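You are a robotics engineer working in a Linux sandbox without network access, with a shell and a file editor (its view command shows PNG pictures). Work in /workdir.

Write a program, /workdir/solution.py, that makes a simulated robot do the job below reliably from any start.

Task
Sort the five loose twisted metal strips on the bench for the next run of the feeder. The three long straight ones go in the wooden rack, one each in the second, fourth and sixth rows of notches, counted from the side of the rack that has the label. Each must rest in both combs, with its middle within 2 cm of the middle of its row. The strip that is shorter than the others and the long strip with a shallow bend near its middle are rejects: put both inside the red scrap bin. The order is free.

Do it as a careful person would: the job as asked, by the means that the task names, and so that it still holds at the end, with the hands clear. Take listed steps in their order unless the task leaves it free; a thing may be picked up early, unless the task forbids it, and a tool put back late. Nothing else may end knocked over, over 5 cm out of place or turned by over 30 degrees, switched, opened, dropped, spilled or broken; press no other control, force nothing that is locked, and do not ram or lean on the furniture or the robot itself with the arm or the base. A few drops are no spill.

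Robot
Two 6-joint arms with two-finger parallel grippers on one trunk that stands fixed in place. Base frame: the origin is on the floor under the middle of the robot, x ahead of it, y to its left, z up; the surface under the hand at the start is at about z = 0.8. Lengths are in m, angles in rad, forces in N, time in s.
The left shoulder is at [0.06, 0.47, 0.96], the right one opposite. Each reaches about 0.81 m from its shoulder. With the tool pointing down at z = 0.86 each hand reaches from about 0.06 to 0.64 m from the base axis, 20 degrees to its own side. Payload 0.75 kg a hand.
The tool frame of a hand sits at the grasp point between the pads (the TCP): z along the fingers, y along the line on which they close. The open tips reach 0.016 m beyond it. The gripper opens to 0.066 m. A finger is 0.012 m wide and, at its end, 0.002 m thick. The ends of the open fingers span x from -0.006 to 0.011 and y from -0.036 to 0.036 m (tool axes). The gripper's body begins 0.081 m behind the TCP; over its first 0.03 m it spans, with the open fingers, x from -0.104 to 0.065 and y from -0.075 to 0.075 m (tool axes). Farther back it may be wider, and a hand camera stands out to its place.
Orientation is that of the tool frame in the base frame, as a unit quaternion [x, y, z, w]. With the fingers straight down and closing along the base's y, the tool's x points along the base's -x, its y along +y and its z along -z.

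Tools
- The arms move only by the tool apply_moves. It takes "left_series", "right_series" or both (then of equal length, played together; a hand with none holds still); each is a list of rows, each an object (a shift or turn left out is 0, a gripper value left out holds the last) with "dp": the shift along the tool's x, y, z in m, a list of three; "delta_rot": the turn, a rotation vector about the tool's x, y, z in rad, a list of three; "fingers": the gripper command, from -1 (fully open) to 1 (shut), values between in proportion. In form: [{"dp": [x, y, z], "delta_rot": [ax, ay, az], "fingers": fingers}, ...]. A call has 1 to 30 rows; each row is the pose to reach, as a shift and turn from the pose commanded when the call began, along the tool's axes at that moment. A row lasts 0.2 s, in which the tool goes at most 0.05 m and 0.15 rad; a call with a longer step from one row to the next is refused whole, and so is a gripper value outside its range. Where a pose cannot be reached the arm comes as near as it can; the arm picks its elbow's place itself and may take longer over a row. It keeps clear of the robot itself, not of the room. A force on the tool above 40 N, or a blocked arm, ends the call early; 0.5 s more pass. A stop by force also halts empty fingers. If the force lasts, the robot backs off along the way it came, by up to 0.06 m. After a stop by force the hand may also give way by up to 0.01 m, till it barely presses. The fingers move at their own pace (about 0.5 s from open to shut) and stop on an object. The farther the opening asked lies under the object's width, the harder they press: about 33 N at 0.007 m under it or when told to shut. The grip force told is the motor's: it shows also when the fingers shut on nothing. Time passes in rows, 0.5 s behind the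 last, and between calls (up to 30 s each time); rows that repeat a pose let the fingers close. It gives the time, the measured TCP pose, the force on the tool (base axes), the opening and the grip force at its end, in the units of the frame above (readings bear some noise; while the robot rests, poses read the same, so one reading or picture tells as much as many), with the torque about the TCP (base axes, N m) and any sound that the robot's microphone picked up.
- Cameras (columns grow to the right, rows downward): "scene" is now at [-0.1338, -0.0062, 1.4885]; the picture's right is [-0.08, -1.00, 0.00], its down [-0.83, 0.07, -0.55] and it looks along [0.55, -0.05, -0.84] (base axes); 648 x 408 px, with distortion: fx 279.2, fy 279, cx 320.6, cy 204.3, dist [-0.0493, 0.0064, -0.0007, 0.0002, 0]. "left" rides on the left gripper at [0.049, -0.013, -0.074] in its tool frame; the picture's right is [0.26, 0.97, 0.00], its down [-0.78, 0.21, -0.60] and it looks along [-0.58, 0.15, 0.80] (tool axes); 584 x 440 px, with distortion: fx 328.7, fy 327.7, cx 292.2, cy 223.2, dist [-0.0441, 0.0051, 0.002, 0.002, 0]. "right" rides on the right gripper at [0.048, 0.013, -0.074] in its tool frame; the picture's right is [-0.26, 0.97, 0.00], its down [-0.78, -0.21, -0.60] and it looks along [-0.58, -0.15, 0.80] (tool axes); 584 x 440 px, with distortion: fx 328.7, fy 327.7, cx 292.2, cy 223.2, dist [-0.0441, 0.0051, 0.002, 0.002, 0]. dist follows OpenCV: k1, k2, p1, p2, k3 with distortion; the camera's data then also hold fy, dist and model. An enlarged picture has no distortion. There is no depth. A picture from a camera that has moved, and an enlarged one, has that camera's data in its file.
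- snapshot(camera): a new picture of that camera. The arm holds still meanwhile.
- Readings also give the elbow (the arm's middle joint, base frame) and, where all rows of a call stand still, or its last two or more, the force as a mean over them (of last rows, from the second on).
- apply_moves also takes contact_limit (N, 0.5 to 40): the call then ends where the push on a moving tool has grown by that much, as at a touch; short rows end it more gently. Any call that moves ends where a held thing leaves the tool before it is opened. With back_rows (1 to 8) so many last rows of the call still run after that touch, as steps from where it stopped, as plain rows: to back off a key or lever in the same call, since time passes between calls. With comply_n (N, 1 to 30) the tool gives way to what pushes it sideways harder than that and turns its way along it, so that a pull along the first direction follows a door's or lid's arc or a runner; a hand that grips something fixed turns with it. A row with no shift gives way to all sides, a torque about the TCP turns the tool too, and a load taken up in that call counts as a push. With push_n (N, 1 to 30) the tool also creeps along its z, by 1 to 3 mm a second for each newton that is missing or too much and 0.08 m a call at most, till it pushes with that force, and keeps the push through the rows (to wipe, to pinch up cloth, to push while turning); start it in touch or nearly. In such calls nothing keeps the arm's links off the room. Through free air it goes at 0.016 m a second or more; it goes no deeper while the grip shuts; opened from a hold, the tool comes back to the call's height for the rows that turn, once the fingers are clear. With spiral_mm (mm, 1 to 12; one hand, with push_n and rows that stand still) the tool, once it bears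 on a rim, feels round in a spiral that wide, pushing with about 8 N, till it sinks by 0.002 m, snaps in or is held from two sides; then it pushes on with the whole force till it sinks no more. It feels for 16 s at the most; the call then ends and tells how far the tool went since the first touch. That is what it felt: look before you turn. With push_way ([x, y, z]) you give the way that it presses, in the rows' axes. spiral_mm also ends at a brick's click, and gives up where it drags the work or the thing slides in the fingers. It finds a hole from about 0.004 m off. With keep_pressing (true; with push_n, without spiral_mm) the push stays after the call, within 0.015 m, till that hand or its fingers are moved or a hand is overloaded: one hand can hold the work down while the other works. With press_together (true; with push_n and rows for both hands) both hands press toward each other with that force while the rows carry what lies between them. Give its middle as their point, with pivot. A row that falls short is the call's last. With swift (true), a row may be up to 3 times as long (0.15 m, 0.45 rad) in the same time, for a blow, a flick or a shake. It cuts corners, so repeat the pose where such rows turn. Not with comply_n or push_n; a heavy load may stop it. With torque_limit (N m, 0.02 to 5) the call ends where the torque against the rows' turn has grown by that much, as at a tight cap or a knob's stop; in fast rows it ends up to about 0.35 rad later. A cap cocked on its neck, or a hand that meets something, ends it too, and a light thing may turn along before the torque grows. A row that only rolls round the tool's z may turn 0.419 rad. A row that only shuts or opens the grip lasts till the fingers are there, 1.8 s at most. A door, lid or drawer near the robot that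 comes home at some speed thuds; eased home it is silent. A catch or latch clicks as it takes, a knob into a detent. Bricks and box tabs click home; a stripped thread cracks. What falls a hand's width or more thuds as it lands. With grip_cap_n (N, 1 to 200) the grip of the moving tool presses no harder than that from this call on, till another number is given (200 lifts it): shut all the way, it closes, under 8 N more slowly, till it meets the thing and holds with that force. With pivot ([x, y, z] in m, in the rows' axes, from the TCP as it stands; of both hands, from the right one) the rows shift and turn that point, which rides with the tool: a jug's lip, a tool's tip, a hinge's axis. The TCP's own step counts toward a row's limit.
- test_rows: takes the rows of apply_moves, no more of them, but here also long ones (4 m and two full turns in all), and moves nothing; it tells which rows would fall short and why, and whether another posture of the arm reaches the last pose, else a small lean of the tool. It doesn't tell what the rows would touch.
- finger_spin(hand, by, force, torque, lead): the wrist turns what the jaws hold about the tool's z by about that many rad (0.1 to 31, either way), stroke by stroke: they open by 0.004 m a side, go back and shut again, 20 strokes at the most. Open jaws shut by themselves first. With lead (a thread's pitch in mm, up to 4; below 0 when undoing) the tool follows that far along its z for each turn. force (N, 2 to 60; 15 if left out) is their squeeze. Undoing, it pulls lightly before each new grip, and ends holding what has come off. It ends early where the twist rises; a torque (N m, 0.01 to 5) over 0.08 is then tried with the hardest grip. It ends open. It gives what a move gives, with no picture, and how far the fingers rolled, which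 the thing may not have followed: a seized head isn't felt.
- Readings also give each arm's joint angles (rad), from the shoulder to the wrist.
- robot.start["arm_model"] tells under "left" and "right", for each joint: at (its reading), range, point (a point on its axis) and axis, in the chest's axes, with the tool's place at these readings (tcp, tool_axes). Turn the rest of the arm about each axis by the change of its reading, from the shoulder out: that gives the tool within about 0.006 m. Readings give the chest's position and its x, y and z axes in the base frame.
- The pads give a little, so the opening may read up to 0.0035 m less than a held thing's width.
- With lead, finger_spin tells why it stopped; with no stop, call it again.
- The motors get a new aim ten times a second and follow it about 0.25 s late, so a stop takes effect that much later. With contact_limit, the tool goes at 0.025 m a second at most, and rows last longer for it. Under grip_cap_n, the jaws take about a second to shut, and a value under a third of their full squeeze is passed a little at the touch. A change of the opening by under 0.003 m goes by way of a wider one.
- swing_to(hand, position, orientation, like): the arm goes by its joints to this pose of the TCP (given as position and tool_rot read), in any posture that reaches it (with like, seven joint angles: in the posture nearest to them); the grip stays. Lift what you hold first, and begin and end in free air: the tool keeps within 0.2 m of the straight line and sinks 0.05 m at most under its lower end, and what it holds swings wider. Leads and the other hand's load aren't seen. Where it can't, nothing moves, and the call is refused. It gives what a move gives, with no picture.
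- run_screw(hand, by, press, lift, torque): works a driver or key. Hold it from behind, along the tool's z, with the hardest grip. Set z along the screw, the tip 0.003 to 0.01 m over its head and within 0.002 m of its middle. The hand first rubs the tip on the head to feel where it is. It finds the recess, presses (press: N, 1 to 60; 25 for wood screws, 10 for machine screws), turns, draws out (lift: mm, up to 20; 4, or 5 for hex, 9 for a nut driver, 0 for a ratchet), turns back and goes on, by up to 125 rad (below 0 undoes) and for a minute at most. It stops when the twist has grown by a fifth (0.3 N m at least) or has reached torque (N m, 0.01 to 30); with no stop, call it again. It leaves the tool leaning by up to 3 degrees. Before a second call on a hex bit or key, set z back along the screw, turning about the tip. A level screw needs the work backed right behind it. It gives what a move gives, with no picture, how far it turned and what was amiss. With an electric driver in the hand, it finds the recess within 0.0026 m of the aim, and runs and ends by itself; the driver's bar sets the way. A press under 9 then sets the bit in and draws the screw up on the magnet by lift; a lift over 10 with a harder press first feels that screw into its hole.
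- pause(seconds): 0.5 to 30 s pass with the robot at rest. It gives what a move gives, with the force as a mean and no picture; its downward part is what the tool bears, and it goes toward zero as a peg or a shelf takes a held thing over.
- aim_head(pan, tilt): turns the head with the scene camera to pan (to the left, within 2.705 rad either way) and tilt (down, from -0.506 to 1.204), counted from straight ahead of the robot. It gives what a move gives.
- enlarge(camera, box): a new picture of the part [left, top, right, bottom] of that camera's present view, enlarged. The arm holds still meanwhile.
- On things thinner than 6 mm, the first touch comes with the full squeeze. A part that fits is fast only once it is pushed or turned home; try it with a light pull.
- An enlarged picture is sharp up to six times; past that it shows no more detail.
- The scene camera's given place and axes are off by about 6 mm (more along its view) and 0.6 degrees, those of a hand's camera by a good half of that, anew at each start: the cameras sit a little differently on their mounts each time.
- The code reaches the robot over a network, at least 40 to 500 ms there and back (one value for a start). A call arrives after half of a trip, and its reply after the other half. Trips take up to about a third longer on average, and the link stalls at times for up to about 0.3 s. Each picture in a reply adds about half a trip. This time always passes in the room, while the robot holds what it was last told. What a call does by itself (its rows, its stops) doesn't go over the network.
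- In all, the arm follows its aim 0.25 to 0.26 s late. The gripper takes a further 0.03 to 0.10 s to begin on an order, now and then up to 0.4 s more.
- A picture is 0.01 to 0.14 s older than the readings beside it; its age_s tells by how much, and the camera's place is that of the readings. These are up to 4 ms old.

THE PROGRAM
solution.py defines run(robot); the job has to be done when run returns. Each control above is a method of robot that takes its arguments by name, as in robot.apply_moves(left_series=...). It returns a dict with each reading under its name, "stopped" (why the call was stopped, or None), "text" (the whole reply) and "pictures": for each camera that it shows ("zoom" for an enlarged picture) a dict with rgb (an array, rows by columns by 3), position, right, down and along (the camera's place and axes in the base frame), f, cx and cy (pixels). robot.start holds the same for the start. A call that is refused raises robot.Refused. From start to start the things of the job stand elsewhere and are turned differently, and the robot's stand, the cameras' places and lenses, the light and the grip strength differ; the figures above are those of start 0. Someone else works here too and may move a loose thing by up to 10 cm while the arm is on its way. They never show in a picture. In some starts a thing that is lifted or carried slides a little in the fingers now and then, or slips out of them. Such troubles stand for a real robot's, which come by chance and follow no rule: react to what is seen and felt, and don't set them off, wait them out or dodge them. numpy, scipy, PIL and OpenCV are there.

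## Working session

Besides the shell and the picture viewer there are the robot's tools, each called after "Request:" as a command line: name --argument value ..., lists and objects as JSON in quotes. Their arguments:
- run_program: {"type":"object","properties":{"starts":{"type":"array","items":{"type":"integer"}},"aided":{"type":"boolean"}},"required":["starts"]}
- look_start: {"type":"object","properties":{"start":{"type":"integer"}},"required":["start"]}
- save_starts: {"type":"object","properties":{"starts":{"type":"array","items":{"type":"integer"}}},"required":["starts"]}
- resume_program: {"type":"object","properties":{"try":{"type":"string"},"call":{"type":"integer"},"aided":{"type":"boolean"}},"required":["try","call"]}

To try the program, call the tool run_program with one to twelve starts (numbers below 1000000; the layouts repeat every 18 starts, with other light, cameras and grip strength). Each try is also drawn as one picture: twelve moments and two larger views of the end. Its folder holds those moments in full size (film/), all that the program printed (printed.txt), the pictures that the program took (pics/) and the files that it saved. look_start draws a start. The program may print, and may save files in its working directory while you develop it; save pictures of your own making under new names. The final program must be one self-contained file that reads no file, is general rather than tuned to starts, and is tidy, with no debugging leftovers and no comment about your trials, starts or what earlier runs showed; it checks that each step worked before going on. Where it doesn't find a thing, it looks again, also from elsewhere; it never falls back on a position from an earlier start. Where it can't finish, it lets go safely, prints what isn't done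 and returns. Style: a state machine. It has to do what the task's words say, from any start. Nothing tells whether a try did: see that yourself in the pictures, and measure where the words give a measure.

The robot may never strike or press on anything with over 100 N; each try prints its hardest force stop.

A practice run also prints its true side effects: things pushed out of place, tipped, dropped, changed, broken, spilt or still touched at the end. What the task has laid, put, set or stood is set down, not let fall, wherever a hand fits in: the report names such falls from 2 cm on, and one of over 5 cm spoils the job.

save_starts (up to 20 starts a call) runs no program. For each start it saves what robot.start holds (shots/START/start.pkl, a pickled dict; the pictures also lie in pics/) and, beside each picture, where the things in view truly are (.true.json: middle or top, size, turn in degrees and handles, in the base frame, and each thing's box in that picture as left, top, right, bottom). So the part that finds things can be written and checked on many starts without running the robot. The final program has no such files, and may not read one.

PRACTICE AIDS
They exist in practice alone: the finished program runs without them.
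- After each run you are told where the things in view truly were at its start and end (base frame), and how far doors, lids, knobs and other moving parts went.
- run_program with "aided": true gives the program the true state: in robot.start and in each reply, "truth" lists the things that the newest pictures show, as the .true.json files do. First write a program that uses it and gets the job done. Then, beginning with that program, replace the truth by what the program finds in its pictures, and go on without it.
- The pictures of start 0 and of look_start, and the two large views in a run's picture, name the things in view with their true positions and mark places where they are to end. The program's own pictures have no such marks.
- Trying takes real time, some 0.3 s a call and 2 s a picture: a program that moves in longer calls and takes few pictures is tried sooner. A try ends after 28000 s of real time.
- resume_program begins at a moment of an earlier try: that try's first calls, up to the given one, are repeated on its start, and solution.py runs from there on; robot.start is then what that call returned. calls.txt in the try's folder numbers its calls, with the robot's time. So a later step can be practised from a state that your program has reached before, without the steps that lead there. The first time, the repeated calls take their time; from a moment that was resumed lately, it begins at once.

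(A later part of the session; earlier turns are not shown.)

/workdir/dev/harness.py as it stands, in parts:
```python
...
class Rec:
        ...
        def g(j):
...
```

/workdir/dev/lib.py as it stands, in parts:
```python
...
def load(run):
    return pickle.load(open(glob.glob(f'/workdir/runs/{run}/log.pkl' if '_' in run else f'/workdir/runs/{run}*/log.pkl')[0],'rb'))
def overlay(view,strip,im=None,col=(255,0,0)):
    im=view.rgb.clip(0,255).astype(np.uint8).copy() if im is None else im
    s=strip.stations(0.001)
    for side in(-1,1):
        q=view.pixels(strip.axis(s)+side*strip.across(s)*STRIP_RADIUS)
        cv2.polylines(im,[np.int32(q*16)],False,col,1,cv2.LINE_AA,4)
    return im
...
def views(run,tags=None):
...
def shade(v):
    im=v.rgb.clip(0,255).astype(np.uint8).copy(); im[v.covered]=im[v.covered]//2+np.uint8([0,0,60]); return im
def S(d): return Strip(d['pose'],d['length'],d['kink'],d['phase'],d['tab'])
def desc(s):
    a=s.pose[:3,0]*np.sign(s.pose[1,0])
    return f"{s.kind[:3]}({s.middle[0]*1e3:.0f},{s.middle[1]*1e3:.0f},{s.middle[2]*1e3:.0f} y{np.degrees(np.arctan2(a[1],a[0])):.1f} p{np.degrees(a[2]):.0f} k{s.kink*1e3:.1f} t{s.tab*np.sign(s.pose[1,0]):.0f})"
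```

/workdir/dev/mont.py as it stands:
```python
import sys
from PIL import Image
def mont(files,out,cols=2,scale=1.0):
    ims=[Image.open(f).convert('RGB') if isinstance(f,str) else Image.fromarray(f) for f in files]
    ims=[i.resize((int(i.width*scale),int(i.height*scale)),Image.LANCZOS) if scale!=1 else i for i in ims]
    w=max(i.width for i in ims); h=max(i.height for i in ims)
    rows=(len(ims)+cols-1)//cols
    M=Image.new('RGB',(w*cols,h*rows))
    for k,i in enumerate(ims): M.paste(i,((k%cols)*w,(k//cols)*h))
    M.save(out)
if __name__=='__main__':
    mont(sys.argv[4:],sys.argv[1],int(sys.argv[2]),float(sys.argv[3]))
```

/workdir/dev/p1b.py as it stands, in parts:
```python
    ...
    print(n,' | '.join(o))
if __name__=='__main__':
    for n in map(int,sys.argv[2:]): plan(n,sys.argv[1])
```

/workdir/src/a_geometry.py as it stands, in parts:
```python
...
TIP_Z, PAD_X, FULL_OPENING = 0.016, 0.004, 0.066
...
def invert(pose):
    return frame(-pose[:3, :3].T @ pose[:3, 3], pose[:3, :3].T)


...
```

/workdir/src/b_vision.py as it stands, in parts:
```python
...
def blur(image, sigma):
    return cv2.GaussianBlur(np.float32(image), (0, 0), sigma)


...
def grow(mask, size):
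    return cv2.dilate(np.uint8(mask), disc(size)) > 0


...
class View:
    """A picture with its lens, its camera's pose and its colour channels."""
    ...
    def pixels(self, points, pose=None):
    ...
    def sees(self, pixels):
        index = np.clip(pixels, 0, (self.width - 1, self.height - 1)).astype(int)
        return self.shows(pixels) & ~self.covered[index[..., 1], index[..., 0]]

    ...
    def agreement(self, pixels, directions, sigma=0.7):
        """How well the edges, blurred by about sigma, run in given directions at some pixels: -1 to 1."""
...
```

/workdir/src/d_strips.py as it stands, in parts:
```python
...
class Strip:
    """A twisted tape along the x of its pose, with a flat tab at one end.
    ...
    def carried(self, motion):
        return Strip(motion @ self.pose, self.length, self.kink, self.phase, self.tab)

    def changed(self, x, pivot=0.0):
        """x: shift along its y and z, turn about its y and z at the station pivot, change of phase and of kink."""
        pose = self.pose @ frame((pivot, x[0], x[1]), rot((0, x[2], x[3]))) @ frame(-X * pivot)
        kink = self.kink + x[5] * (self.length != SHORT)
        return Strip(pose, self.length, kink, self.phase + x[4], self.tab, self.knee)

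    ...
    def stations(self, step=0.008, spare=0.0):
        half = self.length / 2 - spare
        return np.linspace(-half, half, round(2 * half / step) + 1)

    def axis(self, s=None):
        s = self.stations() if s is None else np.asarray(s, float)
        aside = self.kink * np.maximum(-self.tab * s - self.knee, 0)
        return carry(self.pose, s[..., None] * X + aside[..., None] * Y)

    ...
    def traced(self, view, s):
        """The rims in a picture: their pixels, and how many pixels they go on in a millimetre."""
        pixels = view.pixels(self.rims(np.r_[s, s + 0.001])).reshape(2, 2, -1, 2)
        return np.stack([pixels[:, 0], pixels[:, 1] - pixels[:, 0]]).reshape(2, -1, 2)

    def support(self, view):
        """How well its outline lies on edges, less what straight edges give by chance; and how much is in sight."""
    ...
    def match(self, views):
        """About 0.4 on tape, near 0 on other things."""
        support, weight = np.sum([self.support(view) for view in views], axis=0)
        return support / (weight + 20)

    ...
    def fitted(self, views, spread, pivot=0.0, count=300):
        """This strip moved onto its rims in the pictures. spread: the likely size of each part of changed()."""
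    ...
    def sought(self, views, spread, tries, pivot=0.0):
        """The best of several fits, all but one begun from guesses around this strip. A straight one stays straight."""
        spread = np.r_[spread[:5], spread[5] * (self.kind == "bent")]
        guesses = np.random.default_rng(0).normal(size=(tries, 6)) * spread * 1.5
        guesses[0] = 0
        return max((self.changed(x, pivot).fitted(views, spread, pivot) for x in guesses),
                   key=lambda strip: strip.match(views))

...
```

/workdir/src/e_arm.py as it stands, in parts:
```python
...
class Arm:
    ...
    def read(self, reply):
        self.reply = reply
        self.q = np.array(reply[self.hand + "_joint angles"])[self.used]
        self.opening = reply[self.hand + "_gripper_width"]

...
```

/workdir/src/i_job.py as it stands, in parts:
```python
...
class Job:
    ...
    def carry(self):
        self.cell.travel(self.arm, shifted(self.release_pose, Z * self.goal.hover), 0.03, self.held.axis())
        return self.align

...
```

View /workdir/dev/o.png

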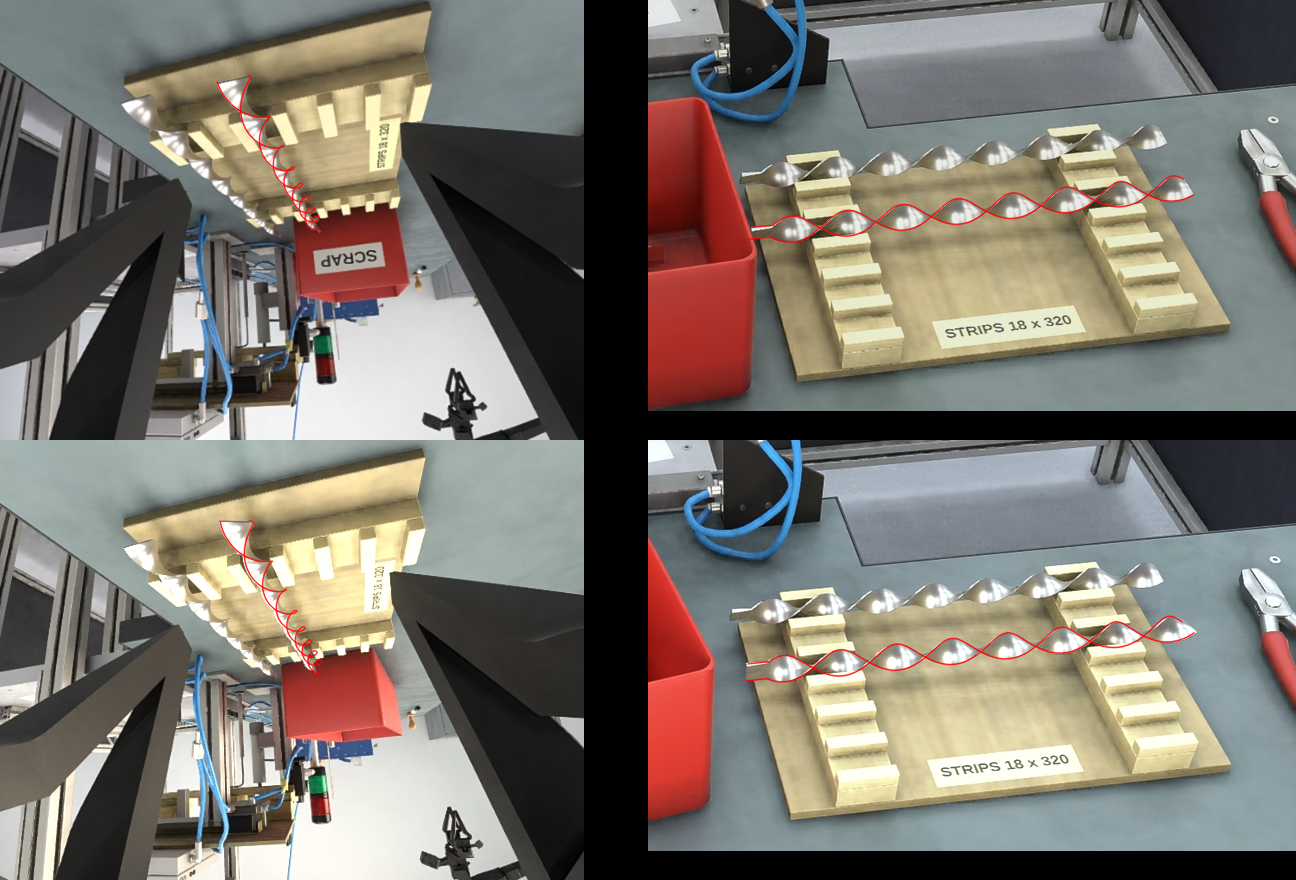

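```bash
cd /workdir && python - <<'EOF'
exec(open('/workdir/dev/lib.py').read())
log=load('019_start426545')
for i in range(267,291):
    n,k,r=log[i]
    if n in('apply_moves','swing_to'):
        rows=k.get('right_series',[]); print(i,n,len(rows),rows and np.round(np.array(rows[-1]['dp'])*1e3,1),rows and rows[-1].get('fingers'),np.array(r['right_position'])*1e3,r['right_force'],r['right_gripper_width'],r['right_finger_force'],'STOP' if r['stopped'] else '')
V=[v for v in views('019_start426545',['approach']) if 267<=v.index<=283]
print([(v.cam,v.index) for v in V])
ims=[]
for v in V:
    if v.cam=='right':
        s=S(v.extra['strip']).fitted([v],Strip.NEARED); print(desc(s),s.match([v]),(invert(v.tool)@s.pose)[:3,3]*1e3); ims.append(overlay(v,s))
mont(ims,'/workdir/dev/o.png',2,0.9)
EOF
for s in 772768 918969; do echo == $s; grep -v "check \|end miss\| carry \| choose \| grasp w" runs/019_start$s/trace.txt | sed -n '3,$p' | cut -c1-130 | head -46; done
```

```text
267 apply_moves 22 [  6.2  74.7 263.3] None [ 312.3 -388.2  897.9] [0.4, -1.3, 6.5] 0.0658 0.0 
268 apply_moves 2 [-0.3  0.9  1.7] None [ 310.9 -386.3  894.5] [1.9, -0.6, 6.6] 0.0658 0.0 
273 apply_moves 4 [0. 0. 0.] 0.21212121212121215 [ 310.1 -386.7  892.9] [-3.8, -2.9, 2.5] 0.0261 0.0 
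274 apply_moves 6 [ 4.1 -3.  45.4] None [ 315.4 -388.1  848.7] [2.1, 1.4, 5.3] 0.0261 0.1 
275 apply_moves 3 [ 0.6 -1.5 -4.8] None [ 314.  -390.7  847.6] [12.4, 5.0, -4.5] 0.0261 0.1 
276 apply_moves 2 [-1.6 -4.9 -4.7] None [ 315.5 -391.5  849.2] [0.7, -0.3, -10.9] 0.0261 0.0 
277 apply_moves 2 [-0.7  4.1  2. ] None [ 315.6 -390.4  850.3] [11.8, 2.5, -4.2] 0.0261 0.0 
278 apply_moves 2 [-1.2  0.6  0.4] None [ 313.8 -389.   850.1] [12.8, 2.8, -4.1] 0.0261 0.2 
283 apply_moves 6 [ 4.8  1.5 33. ] None [ 316.1 -389.2  824.2] [1.7, 1.5, 8.3] 0.0261 0.1 
284 apply_moves 4 [0. 0. 0.] 0.5757575757575757 [ 315.2 -390.   823.2] [2.8, -1.2, 5.0] 0.0139 0.0 
285 apply_moves 3 [-0.9  1.7  4.5] None [ 314.6 -389.4  819.2] [1.3, -0.6, 6.3] 0.0139 0.0 
286 apply_moves 4 [0. 0. 0.] 1.0 [ 314.5 -389.6  819.3] [-3.0, 1.7, 2.7] 0.0071 32.7 STOP
287 apply_moves 2 [ -1.2  -0.6 -30. ] None [ 310.2 -390.   841.9] [0.9, -0.8, -11.1] 0.0071 33.1 
288 swing_to 0 [] [] [ 307.7 -389.7  841.6] [12.9, 2.3, -6.8] 0.0071 33.1 
289 apply_moves 4 [0. 0. 0.] 0.21212121212121215 [ 307.  -388.8  841.5] [8.4, 3.9, -7.2] 0.0263 0.0 
290 apply_moves 7 [ -3.9  -1.9 -47.9] None [ 305.5 -387.9  886.4] [0.8, -0.4, -11.1] 0.0263 0.2 
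[('zoom', 270), ('right', 272), ('zoom', 280), ('right', 282)]
str(313,-377,810 y90.2 p0 k-3.4 t1) 0.5162478960974375 [-8.576 -6.271 83.415]
str(313,-377,810 y90.2 p0 k-3.2 t1) 0.47826772606762935 [-9.982 -2.634 39.72 ]
== 772768
72 109s c49 survey str(267,-276,809 y90.4 p0) str(486,-324,809 y90.5 p0) str(429,-328,809 y90.5 p0) ben(381,143,809 y89.4 p0) sho(
86 172s c4 approach sho(310,138,807 y99.3 p0) l BinGoal lean[0 0] h[-34.2  -1.3   8.9] y2 m0.43  
106 182s c3 lift w7.8 h[-33.1  -1.1   7.6] y0.9 p-0.4 m0.45 sho(306,138,837 y100.6 p1)  
111 189s c3 align w7.8 h[-31.1  -1.3   7.9] y1.1 p-0.3 m0.49 sho(618,168,959 y90.1 p-0)  rel lean[27  0] z823 
117 208s c0 lay sho(619,167,820 y90.6 p0) m0.52  
127 233s c7 check_bin sho(621,165,813 y85.1 p0)  
134 233s c4 survey str(267,-276,809 y90.4 p0) str(486,-324,809 y90.5 p0) str(429,-328,809 y90.5 p0) ben(381,143,809 y89.4 p0) R[] 
138 254s c5 approach ben(383,143,808 y89.3 p-0) l BinGoal lean[  1 -14] h[29.1  2.1 16.5] y5 m0.48  
157 264s c2 lift w6.7 h[28.7  1.5 15.8] y4.8 p14.6 m0.47 ben(380,143,835 y88.7 p0)  
162 271s c3 align w6.9 h[28.4  1.8 16.3] y4.8 p15.3 m0.48 ben(614,117,966 y91.0 p1)  rel lean[ 22 -14] z833 
168 294s c0 lay ben(610,124,831 y90.2 p-0) m0.40  
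182 312s c9 check_bin ben(602,127,813 y82.9 p0) sho(627,163,813 y84.8 p0)   
187 312s c2 survey str(267,-276,809 y90.4 p0) str(486,-324,809 y90.5 p0) str(429,-328,809 y90.5 p0) R[] B2 
191 331s c4 approach str(486,-324,811 y90.4 p0) r RowGoal6 lean[0 0] h[27.7  0.8  8.9] y2 m0.48  
212 340s c7 lift w7.5 h[28.1 -0.9  8.8] y1.6 p-0.9 m0.44 str(488,-325,836 y90.9 p-0)  
217 351s c7 align w7.4 h[26.2  0.1  6.8] y12.2 p-17.6 m0.28 str(686,-276,859 y72.6 p-6)  rel lean[29 16] z833 
223 378s c0 lay str(690,-272,834 y90.9 p-0) m0.27  
238 428s c21 inspect str(429,-328,809 y90.5 p0) m0.11 LOOSE  !! the strip is not to be seen where it should lie
267 428s c0 recover  
267 428s c17 survey str(267,-276,809 y90.4 p0) str(429,-328,809 y90.5 p0) str(691,-273,824 y108.5 p6) R[] B2 
275 468s c9 inspect str(692,-273,823 y109.1 p6) m0.37 LOOSE  
285 490s c4 approach str(692,-274,825 y109.0 p6) r RowGoal6 lean[28 15] h[-23.8   0.    6. ] y0 m0.41  
304 500s c7 lift w7.5 h[-23.6  -1.2   6.4] y0.0 p0.1 m0.31 str(692,-272,854 y108.9 p6)  
309 510s c8 align w7.5 h[-23.2  -0.4   7.9] y-0.5 p-1.7 m0.32 str(690,-275,858 y91.7 p1)  rel lean[36 -1] z833 
315 521s c0 lay str(692,-274,825 y109.0 p6) m0.22  !! the strip has shifted in the fingers
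320 521s c0 recover  
320 524s c0 rise  
321 524s c6 lift w7.5 h[-22.2  -0.8  11.7] y-0.4 p-2.8 m0.39 str(694,-272,954 y90.7 p1)  
326 533s c6 align w7.5 h[-20.2  -0.8   9.6] y-0.3 p-2.8 m0.33 str(690,-272,865 y89.9 p0)  rel lean[36 -2] z833 
332 547s c0 lay str(692,-274,825 y109.0 p6) m0.19  !! the strip has shifted in the fingers
341 547s c0 recover  
341 550s c0 rise  
342 550s c7 lift w7.5 h[-23.4  -0.6  12.1] y-0.3 p-3.6 m0.39 str(694,-277,957 y90.7 p1)  
347 560s c7 align w7.5 h[-20.4  -0.7  11.8] y-0.4 p-4.0 m0.37 str(691,-271,865 y90.6 p1)  rel lean[37 -3] z833 
353 583s c0 lay str(691,-272,834 y90.5 p0) m0.25  
   track Rack 0.0031831201783787894
366 603s c6 inspect str(690,-275,833 y90.4 p1) m0.28 ok  
377 603s c4 survey str(267,-276,809 y90.4 p0) str(429,-328,809 y90.5 p0) R[6] B2 
381 628s c4 approach str(428,-328,810 y90.4 p0) r RowGoal4 lean[0 0] h[-11.9  -0.7   9.1] y2 m0.46  
401 637s c6 lift w7.7 h[-14.   -1.6   9.7] y0.7 p0.1 m0.38 str(428,-328,837 y91.3 p0)  
406 646s c7 align w7.6 h[-14.1  -0.9   8. ] y0.0 p1.0 m0.39 str(628,-277,860 y90.5 p0)  rel lean[31 -1] z833 
412 671s c0 lay str(632,-273,833 y89.9 p0) m0.24  
   track Rack 0.0028456328934167562
426 682s c6 inspect str(633,-275,832 y89.2 p0) m0.34 ok  
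435 682s c3 survey str(267,-276,809 y90.4 p0) R[6, 4] B2 
439 706s c4 approach str(267,-276,810 y90.2 p0) r RowGoal2 lean[0 0] h[-11.4  -0.7   9.1] y2 m0.45  
== 918969
70 108s c43 survey str(405,-334,809 y89.4 p0) str(337,-329,809 y89.4 p0) str(252,-325,809 y89.4 p0) ben(354,79,809 y86.2 p-0) sho(
84 166s c3 approach sho(309,82,809 y90.6 p0) l BinGoal lean[0 0] h[-0.1 -0.2  9. ] y2 m0.45  
103 176s c2 lift w7.2 h[-1.2 -0.4  7.5] y1.2 p0.1 m0.46 sho(311,81,836 y92.0 p0)  
108 184s c3 align w7.3 h[-1.2 -0.7  6.7] y1.2 p-0.3 m0.49 sho(568,134,959 y90.1 p1)  rel lean[26  0] z824 
115 190s c3 align w7.3 h[-1.3 -0.7  7.1] y1.2 p-0.5 m0.48 sho(570,175,962 y90.0 p0)  rel lean[26  0] z824 
121 213s c0 lay sho(571,175,821 y89.7 p0) m0.50  
133 239s c6 check_bin sho(575,177,813 y89.1 p0)  
140 239s c4 survey str(405,-334,809 y89.4 p0) str(337,-329,809 y89.4 p0) str(252,-325,809 y89.4 p0) ben(354,79,809 y86.2 p-0) R[] 
144 261s c5 approach ben(354,79,808 y86.1 p0) l BinGoal lean[4 0] h[-22.2  -1.7   9.6] y4 m0.43  
162 272s c3 lift w7.6 h[-24.3  -0.9   8.5] y1.3 p0.1 m0.46 ben(358,79,836 y88.9 p0)  
167 281s c4 align w7.5 h[-22.3  -1.3  10.5] y1.7 p1.0 m0.46 ben(564,151,971 y89.1 p-1)  rel lean[15  0] z831 
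173 308s c0 lay ben(558,144,827 y89.7 p0) m0.37  
187 328s c11 check_bin sho(585,178,815 y89.7 p0) ben(560,145,813 y88.0 p0)   
192 328s c4 survey str(405,-334,809 y89.4 p0) str(337,-329,809 y89.4 p0) str(252,-325,809 y89.4 p0) R[] B2 
196 350s c4 approach str(406,-334,810 y89.4 p0) r RowGoal6 lean[0 0] h[-11.2  -0.6   9.1] y2 m0.46  
216 361s c3 lift w7.4 h[-10.9  -0.8  11. ] y2.3 p0.2 m0.45 str(408,-333,836 y89.5 p0)  
221 368s c3 align w7.3 h[-11.1  -0.7  10.8] y2.3 p0.4 m0.47 str(635,-287,856 y89.3 p-0)  rel lean[31  0] z833 
227 391s c0 lay str(637,-286,834 y89.5 p-0) m0.46  
241 403s c5 inspect str(637,-286,833 y89.3 p0) m0.42 ok  
250 403s c3 survey str(337,-329,809 y89.4 p0) str(252,-325,809 y89.4 p0) R[6] B2 
254 424s c4 approach str(338,-329,810 y89.3 p0) r RowGoal4 lean[0 0] h[-11.7  -0.6   9. ] y2 m0.46  
271 435s c3 lift w7.6 h[-12.   -0.7  10.8] y1.7 p0.2 m0.46 str(335,-329,833 y89.0 p0)  
276 442s c4 align w7.5 h[-11.7  -0.5  10.1] y1.8 p0.4 m0.46 str(576,-285,865 y89.5 p0)  rel lean[15  0] z833 
282 464s c0 lay str(577,-287,834 y89.3 p-0) m0.43  
294 476s c7 inspect str(574,-287,835 y90.3 p1) m0.24 LOOSE  
303 476s c4 survey str(252,-325,809 y89.4 p0) str(574,-287,835 y90.3 p1) R[6] B2 
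307 506s c4 approach str(577,-286,832 y89.4 p1) r RowGoal4 lean[16  0] h[-11.  -0.   6.] y-0 m0.43  
328 517s c3 lift w7.7 h[-10.5  -0.4   5. ] y0.0 p-0.8 m0.47 str(578,-288,860 y89.6 p0)  
333 522s c3 align w7.7 h[-10.3  -0.3   4.7] y-0.1 p-0.6 m0.47 str(576,-284,864 y89.8 p0)  rel lean[16  0] z833 
339 536s c0 lay str(577,-285,834 y89.3 p-0) m0.42  
346 548s c7 inspect str(578,-285,832 y89.2 p-0) m0.23 ok  
355 548s c4 survey str(252,-325,809 y89.4 p0) R[6, 4] B2 
359 576s c4 approach str(253,-325,810 y89.3 p0) r RowGoal2 lean[0 0] h[-12.   -0.7   9.1] y2 m0.46  
378 587s c3 lift w7.8 h[-11.3  -0.5  10.8] y1.4 p0.3 m0.44 str(253,-326,834 y89.8 p0)  
383 594s c3 align w7.7 h[-11.1  -0.5  10.1] y1.7 p0.1 m0.48 str(516,-283,860 y89.1 p-0)  rel lean[0 0] z833 
389 613s c0 lay str(516,-284,832 y89.2 p0) m0.45  
400 624s c6 inspect str(517,-284,832 y89.1 p0) m0.41 ok  
408 624s c4 survey  R[6, 4, 2] B2 
412 624s c0 recover  
```

View /workdir/dev/o.png

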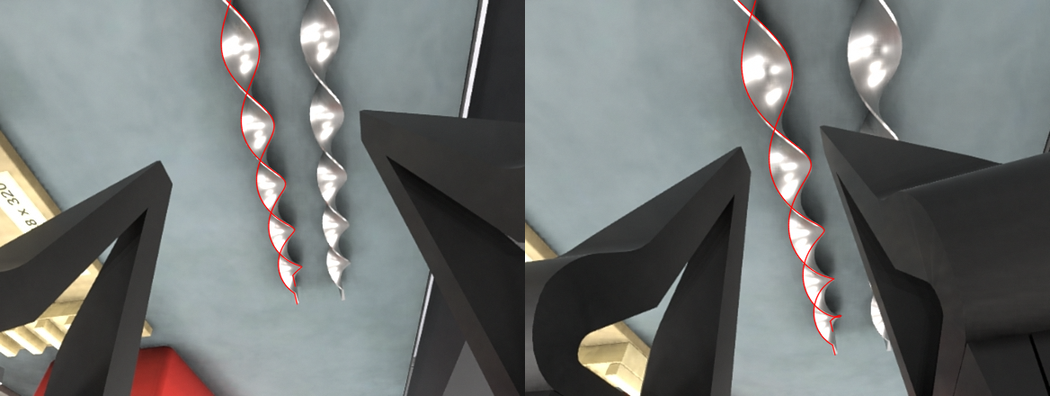

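```bash
cd /workdir && cat > dev/n4.py <<'EOF'
exec(open('/workdir/dev/lib.py').read())
V=views('019_start772768',['lift','align']); ims=[]
for a,b in zip(V,V[1:]):
    if a.cam=='right' and b.cam=='zoom' and b.index-a.index<4 and a.index<420:
        held=S(a.extra['held']); s=held.carried(a.tool); pivot=carry(invert(held.pose),X*PAD_X)[0]
        f=s.sought([a,b],Strip.HELD,8,pivot); g=s.sought([a],Strip.HELD,8,pivot); h=s.sought([b],Strip.HELD,8,pivot)
        print(a.index,a.tag,'both',desc(f),np.round([f.match([a]),f.match([b]),f.match([a,b])],2),'hand',desc(g),round(g.match([a]),2),'scene',desc(h),round(h.match([b]),2))
        if a.index<225: ims+=[overlay(a,f),overlay(b,f)]
mont(ims,'/workdir/dev/o.png',2,1.0)
EOF
OMP_NUM_THREADS=1 python dev/n4.py
```

```text
213 lift both str(488,-325,836 y90.9 p-0 k1.4 t1) [0.23 0.5  0.44] hand str(487,-325,839 y93.1 p3 k1.4 t1) 0.28 scene str(488,-325,835 y91.2 p-0 k1.4 t1) 0.51
220 align both str(687,-278,858 y92.1 p1 k1.4 t1) [0.21 0.26 0.25] hand str(687,-278,859 y95.4 p3 k1.4 t1) 0.26 scene str(688,-278,856 y91.3 p0 k1.4 t1) 0.32
305 lift both str(692,-272,854 y108.9 p7 k-7.1 t1) [0.21 0.38 0.31] hand str(691,-273,857 y108.6 p4 k-7.1 t1) 0.23 scene str(692,-273,853 y109.3 p7 k-7.1 t1) 0.41
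312 align both str(687,-276,859 y88.2 p-1 k-7.1 t1) [0.22 0.41 0.31] hand str(688,-276,861 y89.5 p-3 k-7.1 t1) 0.23 scene str(684,-276,862 y89.9 p0 k-7.1 t1) 0.4
322 lift both str(690,-273,959 y88.7 p-1 k-7.1 t1) [0.24 0.49 0.37] hand str(691,-273,959 y89.3 p-2 k-7.1 t1) 0.35 scene str(687,-273,959 y89.3 p1 k-7.1 t1) 0.49
329 align both str(687,-274,865 y86.8 p-1 k-7.1 t1) [0.21 0.42 0.31] hand str(691,-275,865 y89.9 p-3 k-7.1 t1) 0.2 scene str(685,-274,865 y86.9 p-0 k-7.1 t1) 0.44
343 lift both str(694,-273,956 y90.4 p1 k-7.1 t1) [0.31 0.39 0.39] hand str(692,-274,960 y89.5 p-3 k-7.1 t1) 0.3 scene str(692,-274,962 y94.9 p2 k-7.1 t1) 0.44
350 align both str(686,-274,869 y85.2 p-3 k-7.1 t1) [0.22 0.43 0.32] hand str(688,-274,865 y89.5 p6 k-7.1 t1) 0.25 scene str(698,-273,860 y90.4 p1 k-7.1 t1) 0.43
402 lift both str(428,-330,837 y91.3 p0 k2.2 t1) [0.2  0.45 0.38] hand str(432,-330,832 y88.0 p-1 k2.2 t1) 0.2 scene str(430,-330,836 y91.1 p0 k2.2 t1) 0.46
409 align both str(628,-277,860 y90.5 p0 k2.2 t1) [0.24 0.47 0.39] hand str(631,-278,859 y87.5 p0 k2.2 t1) 0.23 scene str(623,-277,863 y91.5 p2 k2.2 t1) 0.48
```

View /workdir/dev/o.png

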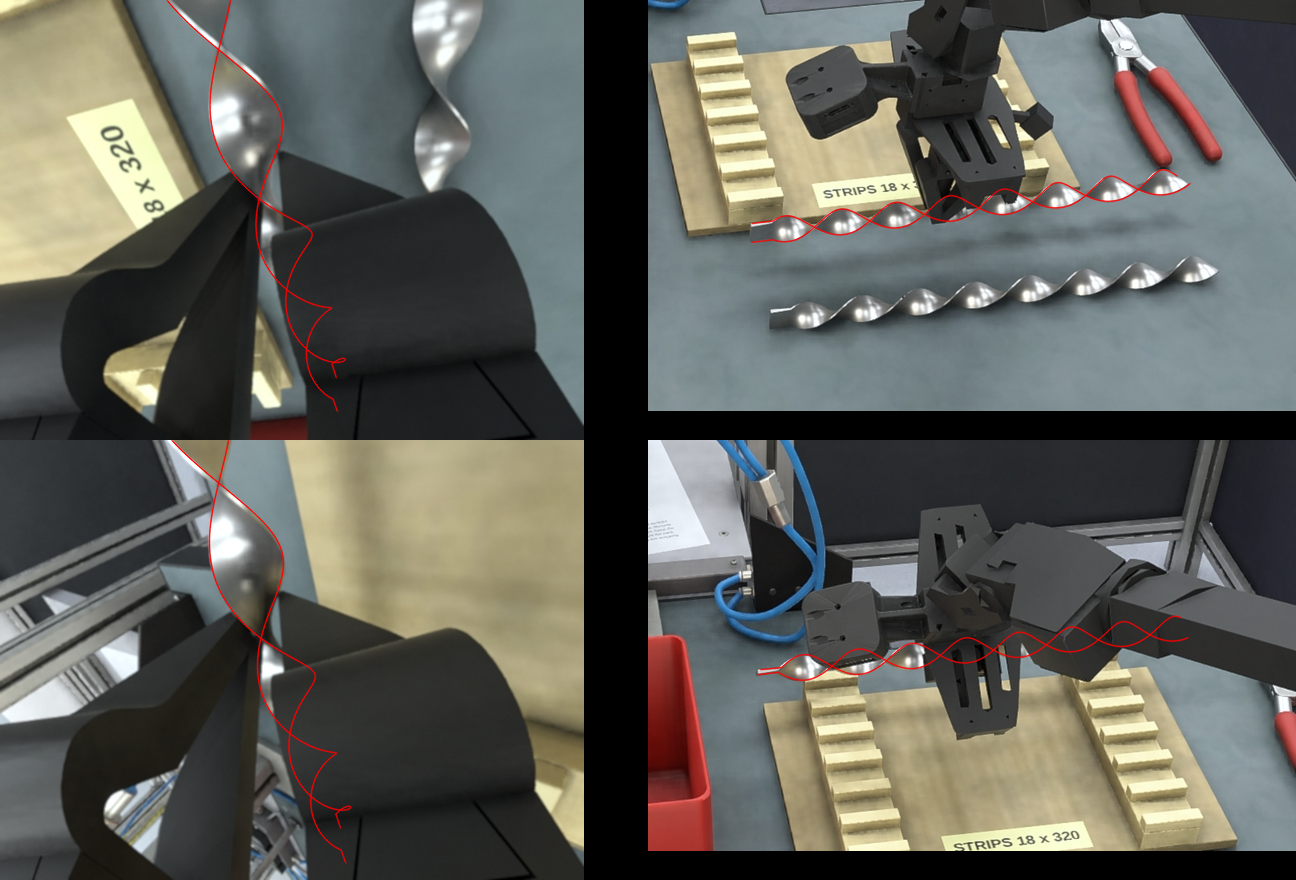

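```bash
cd /workdir && cat > dev/n5.py <<'EOF'
exec(open('/workdir/dev/lib.py').read())
import os
D=[]
for d in sorted(glob.glob('/workdir/runs/01[69]_start*')):
    run=os.path.basename(d); V=views(run,['lift','align']); n={}
    for a,b in zip(V,V[1:]):
        if a.cam in('left','right') and b.cam=='zoom' and a.tag==b.tag and b.index-a.index<4:
            key=(a.cam,a.tag); n[key]=n.get(key,0)+1
            if n[key]>(2 if '772768' in run else 1): continue
            held=S(a.extra['held']); s=held.carried(a.tool); pivot=carry(invert(held.pose),X*PAD_X)[0]
            f=s.sought([a,b],Strip.HELD,4,pivot)
            D.append(dict(run=run,cam=a.cam,tag=a.tag,views=[(v.picture,v.pose,v.bench_tint,v.covered) for v in(a,b)],prior=dict(s.__dict__),true=dict(f.__dict__),pivot=pivot,m=(f.match([a]),f.match([b]),f.match([a,b]))))
    print(run,' '.join('%s%s %.2f/%.2f'%(x['cam'][0],x['tag'][0],*x['m'][:2]) for x in D if x['run']==run),flush=True)
pickle.dump(D,open('/workdir/dev/held.pkl','wb'))
EOF
OMP_NUM_THREADS=1 python dev/n5.py
```

```text
016_start1998 ll 0.33/0.45 la 0.46/0.32 rl 0.38/0.45 ra 0.44/0.49
016_start1999 ll 0.42/0.44 la 0.48/0.43 rl 0.41/0.46 ra 0.50/0.38
016_start2000 ll 0.38/0.44 la 0.46/0.47 rl 0.42/0.45 ra 0.43/0.44
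016_start2001 ll 0.35/0.44 la 0.43/0.51 rl 0.34/0.45 ra 0.43/0.42
016_start2002 ll 0.36/0.44 la 0.42/0.49 rl 0.40/0.44 ra 0.45/0.45
016_start2003 ll 0.34/0.40 la 0.43/0.47 rl 0.41/0.44 ra 0.48/0.44
016_start2007 ll 0.32/0.39 la 0.38/0.44 rl 0.40/0.42 ra 0.46/0.41
016_start2014 ll 0.34/0.48 la 0.43/0.50 rl 0.40/0.46 ra 0.44/0.46
019_start304929 ll 0.38/0.39 la 0.45/0.42 rl 0.33/0.42 ra 0.34/0.42
019_start37813 ll 0.28/0.39 la 0.37/0.51 rl 0.41/0.40 ra 0.44/0.45
019_start426545 ll 0.39/0.44 la 0.43/0.47 rl 0.37/0.45 ra 0.44/0.46
019_start552884 ll 0.39/0.43 la 0.45/0.48 rl 0.39/0.42 ra 0.42/0.47
019_start628860 ll 0.29/0.42 la 0.36/0.45 rl 0.39/0.44 ra 0.40/0.44
019_start738399 ll 0.37/0.41 la 0.46/0.52 rl 0.43/0.48 ra 0.44/0.43
019_start772768 ll 0.39/0.45 la 0.42/0.49 ll 0.40/0.47 la 0.45/0.47 rl 0.23/0.50 ra 0.21/0.26 rl 0.21/0.38 ra 0.20/0.40
019_start818086 ll 0.30/0.43 la 0.45/0.50 rl 0.37/0.41 ra 0.42/0.41
019_start876409 ll 0.31/0.45 la 0.39/0.43 rl 0.39/0.46 ra 0.44/0.41
019_start878650 ll 0.32/0.47 la 0.34/0.51 rl 0.37/0.44 ra 0.43/0.45
019_start918969 ll 0.39/0.46 la 0.49/0.43 rl 0.38/0.46 ra 0.46/0.44
019_start941634 ll 0.34/0.44 la 0.44/0.41 rl 0.35/0.47 ra 0.41/0.48
```

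```bash
cd /workdir && cat > dev/n6.py <<'EOF'
exec(open('/workdir/dev/lib.py').read())
D=pickle.load(open('/workdir/dev/held.pkl','rb'))
def mk(t):
    v=View(*t[:3]); v.covered=t[3]; return v
def edges(v,sig,k):
    logs = np.log(blur(v.rgb, sig) + 30); grey = logs.mean(2, keepdims=True)
    down, right = np.gradient(np.dstack([grey, 2 * (logs - grey)]), axis=(0, 1))
    size = np.sqrt((down ** 2 + right ** 2).sum(2)); twice = np.dstack([(down ** 2 - right ** 2).sum(2), -2 * (down * right).sum(2)])
    return twice * (~v.covered / ((size + 1e-6) * (size + k)))[..., None]
if __name__=='__main__':
  ims=[]
  for x in D:
    if x['cam']=='right' and ('772768' in x['run'] or '552884' in x['run']) or x['cam']=='left' and '37813' in x['run']:
        s=S(x['true']); out=[]
        for sig,k in((.7,.04),(1.4,.02),(1.4,.01),(2,.014)):
            v=mk(x['views'][0]); v.edges=edges(v,sig,k); out.append(s.match([v]))
        v=mk(x['views'][0]); print(x['run'],x['tag'],np.round(out,2),np.round(s.support(v)))
        if x['tag']=='lift' and len(ims)<6 and not any(x['run']==r for r,_ in ims):
            e=np.linalg.norm(v.edges,axis=2); ims+=[(x['run'],overlay(v,s,shade(v))[:260,120:400]),(x['run'],np.dstack([np.uint8(e*255)]*3)[:260,120:400])]
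  mont([i for _,i in ims],'/workdir/dev/o.png',4,1.2)
EOF
OMP_NUM_THREADS=1 python dev/n6.py
```

```text
019_start37813 lift [0.28 0.32 0.37 0.31] [ 62. 198.]
019_start37813 align [0.37 0.4  0.43 0.39] [ 77. 188.]
019_start552884 lift [0.39 0.44 0.48 0.43] [ 85. 196.]
019_start552884 align [0.42 0.44 0.48 0.42] [ 88. 190.]
019_start772768 lift [0.23 0.26 0.29 0.26] [ 35. 134.]
019_start772768 align [0.21 0.23 0.24 0.22] [ 34. 138.]
019_start772768 lift [0.21 0.23 0.25 0.23] [ 39. 165.]
019_start772768 align [0.2  0.22 0.24 0.21] [ 35. 155.]
```

View /workdir/dev/o.png

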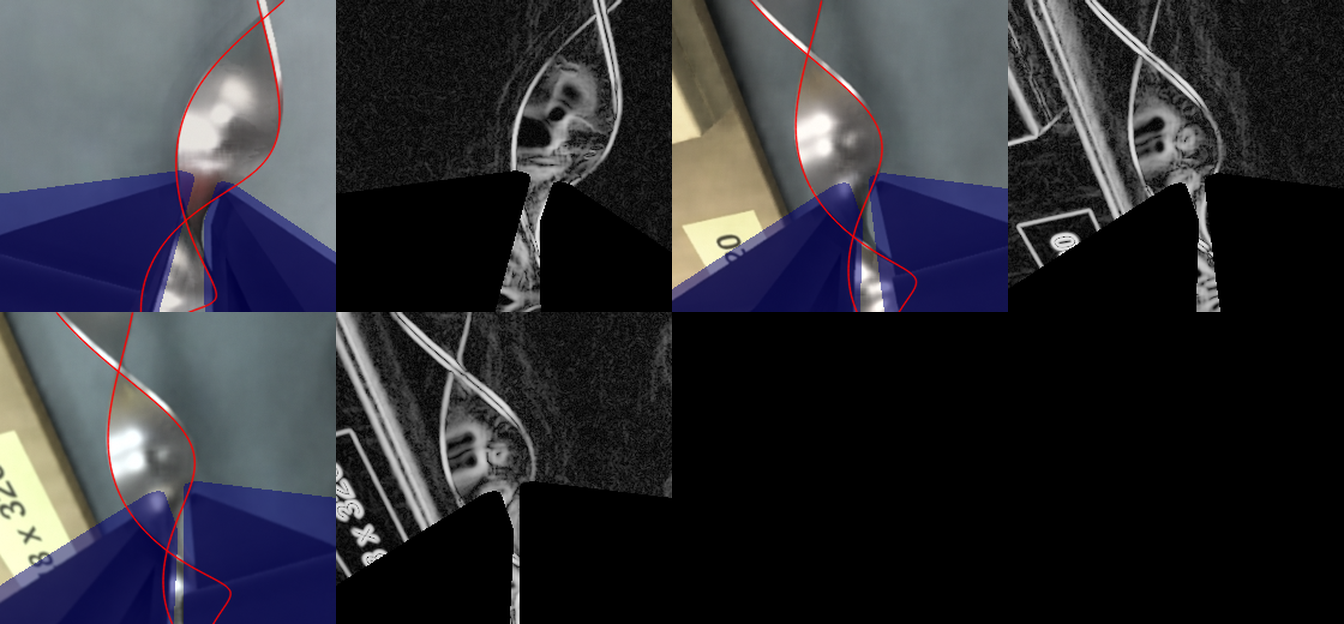

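```bash
cd /workdir && cat > dev/n7.py <<'EOF'
__name__='x'; exec(open('/workdir/dev/n6.py').read())
ims=[]
for x in D:
    if x['cam']=='right' and ('772768' in x['run'] or '552884' in x['run']):
        s=S(x['true']); v=mk(x['views'][0])
        def scored(pixels, directions):
            weights = v.sees(pixels) * np.linalg.norm(directions, axis=1) ** 0.5
            return v.agreement(pixels[None], directions)[0] * weights, weights
        P=s.traced(v,s.stations(.002,.001)); sc,w=scored(*P)
        o=Strip(s.pose,np.inf,s.kink,s.phase+np.pi/2,s.tab,s.knee); ch=scored(*o.traced(v,s.stations(.002,-.02)))[0].reshape(2,-1).sum(0)
        print(x['run'],x['tag'],sc.sum().round(),w.sum().round(),np.convolve(ch,np.ones(20)/20,'valid').clip(0).sum().round(), 'above fingers',sc[P[0][:,1]<150].sum().round(),w[P[0][:,1]<150].sum().round())
        im=cv2.resize(shade(v)[:220,140:340],None,fx=3,fy=3,interpolation=cv2.INTER_CUBIC)
        for p,a,b in zip(P[0],sc,w):
            if b: cv2.circle(im,tuple(np.int32((p-[140,0]+.5)*3)),3,(0,255,0) if a/b>.5 else (255,255,0) if a/b>.2 else (255,0,0),-1)
        ims.append(im)
mont([ims[0],ims[2],ims[3]],'/workdir/dev/o.png',3,0.75)
EOF
OMP_NUM_THREADS=1 python dev/n7.py
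```

```text
019_start552884 lift 91.0 188.0 6.0 above fingers 38.0 76.0
019_start552884 align 98.0 183.0 11.0 above fingers 38.0 76.0
019_start772768 lift 45.0 134.0 9.0 above fingers 38.0 72.0
019_start772768 align 49.0 135.0 15.0 above fingers 44.0 75.0
019_start772768 lift 49.0 160.0 11.0 above fingers 41.0 76.0
019_start772768 align 46.0 154.0 10.0 above fingers 39.0 75.0
```

View /workdir/dev/o.png

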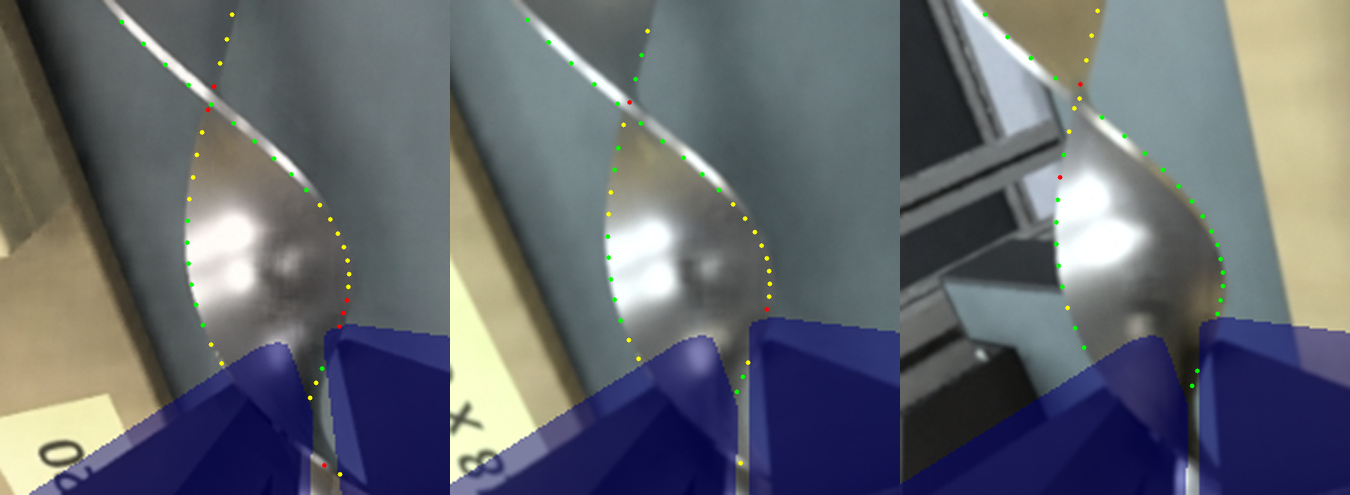

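```bash
cd /workdir && cat > dev/n8.py <<'EOF'
__name__='x'; exec(open('/workdir/dev/n6.py').read())
ims=[]
for r,c in (('552884','right'),('772768','right'),('304929','right'),('37813','left'),('878650','left'),('772768','left')):
    x=[x for x in D if r in x['run'] and x['cam']==c and x['tag']=='align'][0]
    s=S(x['true']); v=mk(x['views'][0]); im=np.uint8(255*(v.rgb/255)**.6); im[v.covered]=im[v.covered]//4*3+np.uint8([0,0,60])
    ims.append(overlay(v,s,im)[120:,130:470])
mont(ims,'/workdir/dev/o.png',3,1.25)
EOF
OMP_NUM_THREADS=1 python dev/n8.py
```

```text
(no output)
```

View /workdir/dev/o.png

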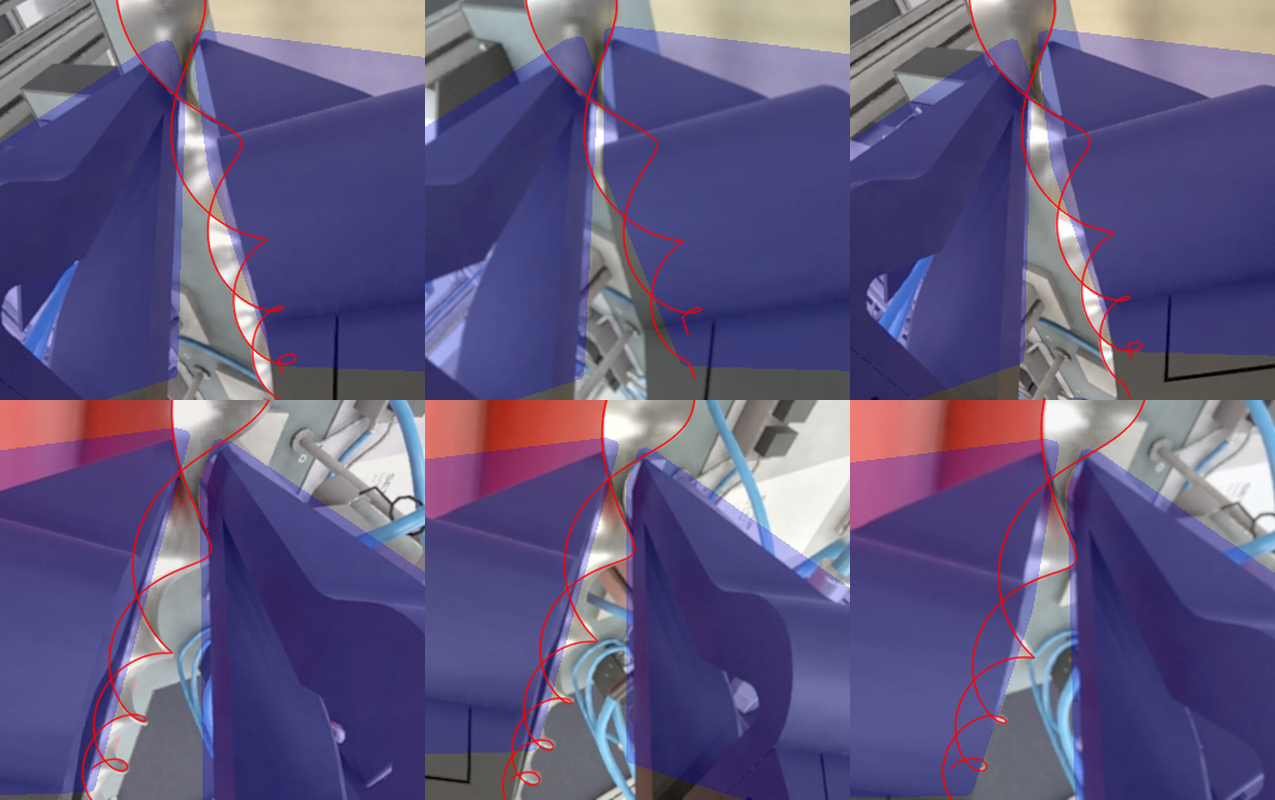

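```bash
cd /workdir && cat > dev/n9.py <<'EOF'
__name__='x'; exec(open('/workdir/dev/n6.py').read())
part=int(sys.argv[1])
for x in [x for x in D if x['run'].startswith('019')][part::2]:
    a,b=map(mk,x['views']); a.covered|=grow(a.dark&grow(a.covered,61),5); V=[a,b]
    s=S(x['prior']); p=x['pivot']
    st=s.fitted(V,Strip.STILL,p); f=s.sought(V,Strip.HELD,8,p)
    def dist(u,w): return np.linalg.norm(u.axis([-.1,.1])-w.axis([-.1,.1]),axis=1).max()*1e3
    sp=np.r_[Strip.SLIPPED[:5],0]; G=np.random.default_rng(0).normal(size=(24,6))*sp*1.5
    alt=[s.changed(g,p).fitted(V,sp,p) for g in G]; alt=[t.match(V) for t in alt if dist(t,f)>8]
    print(f"{x['run'][9:]:7}{x['cam'][0]}{x['tag'][0]} hand {x['m'][0]:.2f}>{f.match([a]):.2f} still {st.match(V):.2f} held {f.match(V):.2f} d{dist(st,f):.1f} spurious {max(alt):.2f}",flush=True)
EOF
(OMP_NUM_THREADS=1 timeout 570 python dev/n9.py 0 > /tmp/a0 &  OMP_NUM_THREADS=1 timeout 570 python dev/n9.py 1 > /tmp/a1; wait); paste -d'|' /tmp/a0 /tmp/a1 | sed 's/spurious/sp/g; s/hand //g'
```

```text
304929 ll 0.38>0.39 still 0.40 held 0.41 d1.4 sp 0.35|304929 la 0.45>0.44 still 0.45 held 0.46 d2.0 sp 0.40
304929 rl 0.33>0.38 still 0.39 held 0.42 d1.2 sp 0.29|304929 ra 0.34>0.38 still 0.42 held 0.42 d0.3 sp 0.33
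37813  ll 0.28>0.28 still 0.32 held 0.35 d1.7 sp 0.31|37813  la 0.37>0.38 still 0.44 held 0.47 d0.5 sp 0.41
37813  rl 0.41>0.39 still 0.30 held 0.41 d2.5 sp 0.15|37813  ra 0.44>0.43 still 0.46 held 0.46 d0.9 sp 0.30
426545 ll 0.39>0.39 still 0.40 held 0.45 d2.5 sp 0.43|426545 la 0.43>0.44 still 0.49 held 0.49 d0.4 sp 0.48
426545 rl 0.37>0.37 still 0.42 held 0.43 d1.2 sp 0.12|426545 ra 0.44>0.44 still 0.46 held 0.47 d0.2 sp 0.28
552884 ll 0.39>0.39 still 0.44 held 0.44 d1.1 sp 0.30|552884 la 0.45>0.45 still 0.47 held 0.50 d1.9 sp 0.39
552884 rl 0.39>0.43 still 0.42 held 0.44 d0.9 sp 0.27|552884 ra 0.42>0.45 still 0.47 held 0.48 d3.0 sp 0.42
628860 ll 0.29>0.30 still 0.35 held 0.41 d5.7 sp 0.26|628860 la 0.36>0.42 still 0.45 held 0.46 d2.6 sp 0.40
628860 rl 0.39>0.39 still 0.44 held 0.44 d0.5 sp 0.28|628860 ra 0.40>0.40 still 0.44 held 0.44 d0.9 sp 0.32
738399 ll 0.37>0.38 still 0.35 held 0.42 d2.6 sp 0.41|738399 la 0.46>0.50 still 0.53 held 0.54 d5.6 sp 0.49
738399 rl 0.43>0.42 still 0.41 held 0.47 d1.1 sp 0.14|738399 ra 0.44>0.45 still 0.45 held 0.46 d3.3 sp 0.37
772768 ll 0.39>0.39 still 0.42 held 0.45 d2.5 sp 0.40|772768 la 0.42>0.43 still 0.49 held 0.49 d0.3 sp 0.46
772768 ll 0.40>0.40 still 0.46 held 0.47 d0.5 sp 0.38|772768 la 0.45>0.45 still 0.48 held 0.48 d1.3 sp 0.41
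772768 rl 0.23>0.40 still 0.48 held 0.50 d2.0 sp 0.41|772768 ra 0.21>0.40 still 0.35 held 0.37 d7.2 sp 0.39
772768 rl 0.21>0.32 still 0.37 held 0.38 d1.2 sp 0.30|772768 ra 0.20>0.41 still 0.45 held 0.45 d3.2 sp 0.39
818086 ll 0.30>0.31 still 0.40 held 0.40 d0.5 sp 0.28|818086 la 0.45>0.46 still 0.50 held 0.51 d0.6 sp 0.41
818086 rl 0.37>0.35 still 0.40 held 0.41 d1.3 sp 0.35|818086 ra 0.42>0.41 still 0.43 held 0.43 d1.0 sp 0.34
876409 ll 0.31>0.31 still 0.39 held 0.40 d1.0 sp 0.31|876409 la 0.39>0.39 still 0.42 held 0.43 d1.2 sp 0.39
876409 rl 0.39>0.39 still 0.45 held 0.45 d0.9 sp 0.10|876409 ra 0.44>0.45 still 0.45 held 0.46 d0.5 sp 0.35
878650 ll 0.32>0.35 still 0.40 held 0.44 d1.2 sp 0.38|878650 la 0.34>0.37 still 0.47 held 0.47 d0.5 sp 0.44
878650 rl 0.37>0.39 still 0.43 held 0.43 d0.9 sp 0.27|878650 ra 0.43>0.48 still 0.48 held 0.49 d0.7 sp 0.28
918969 ll 0.39>0.40 still 0.46 held 0.46 d0.4 sp 0.38|918969 la 0.49>0.49 still 0.49 held 0.49 d1.2 sp 0.43
918969 rl 0.38>0.40 still 0.44 held 0.45 d0.6 sp 0.15|918969 ra 0.46>0.46 still 0.46 held 0.46 d0.6 sp 0.36
941634 ll 0.34>0.34 still 0.41 held 0.41 d1.0 sp 0.28|941634 la 0.44>0.44 still 0.42 held 0.45 d2.5 sp 0.35
941634 rl 0.35>0.37 still 0.12 held 0.44 d8.9 sp 0.32|941634 ra 0.41>0.42 still 0.47 held 0.47 d0.3 sp 0.35
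```

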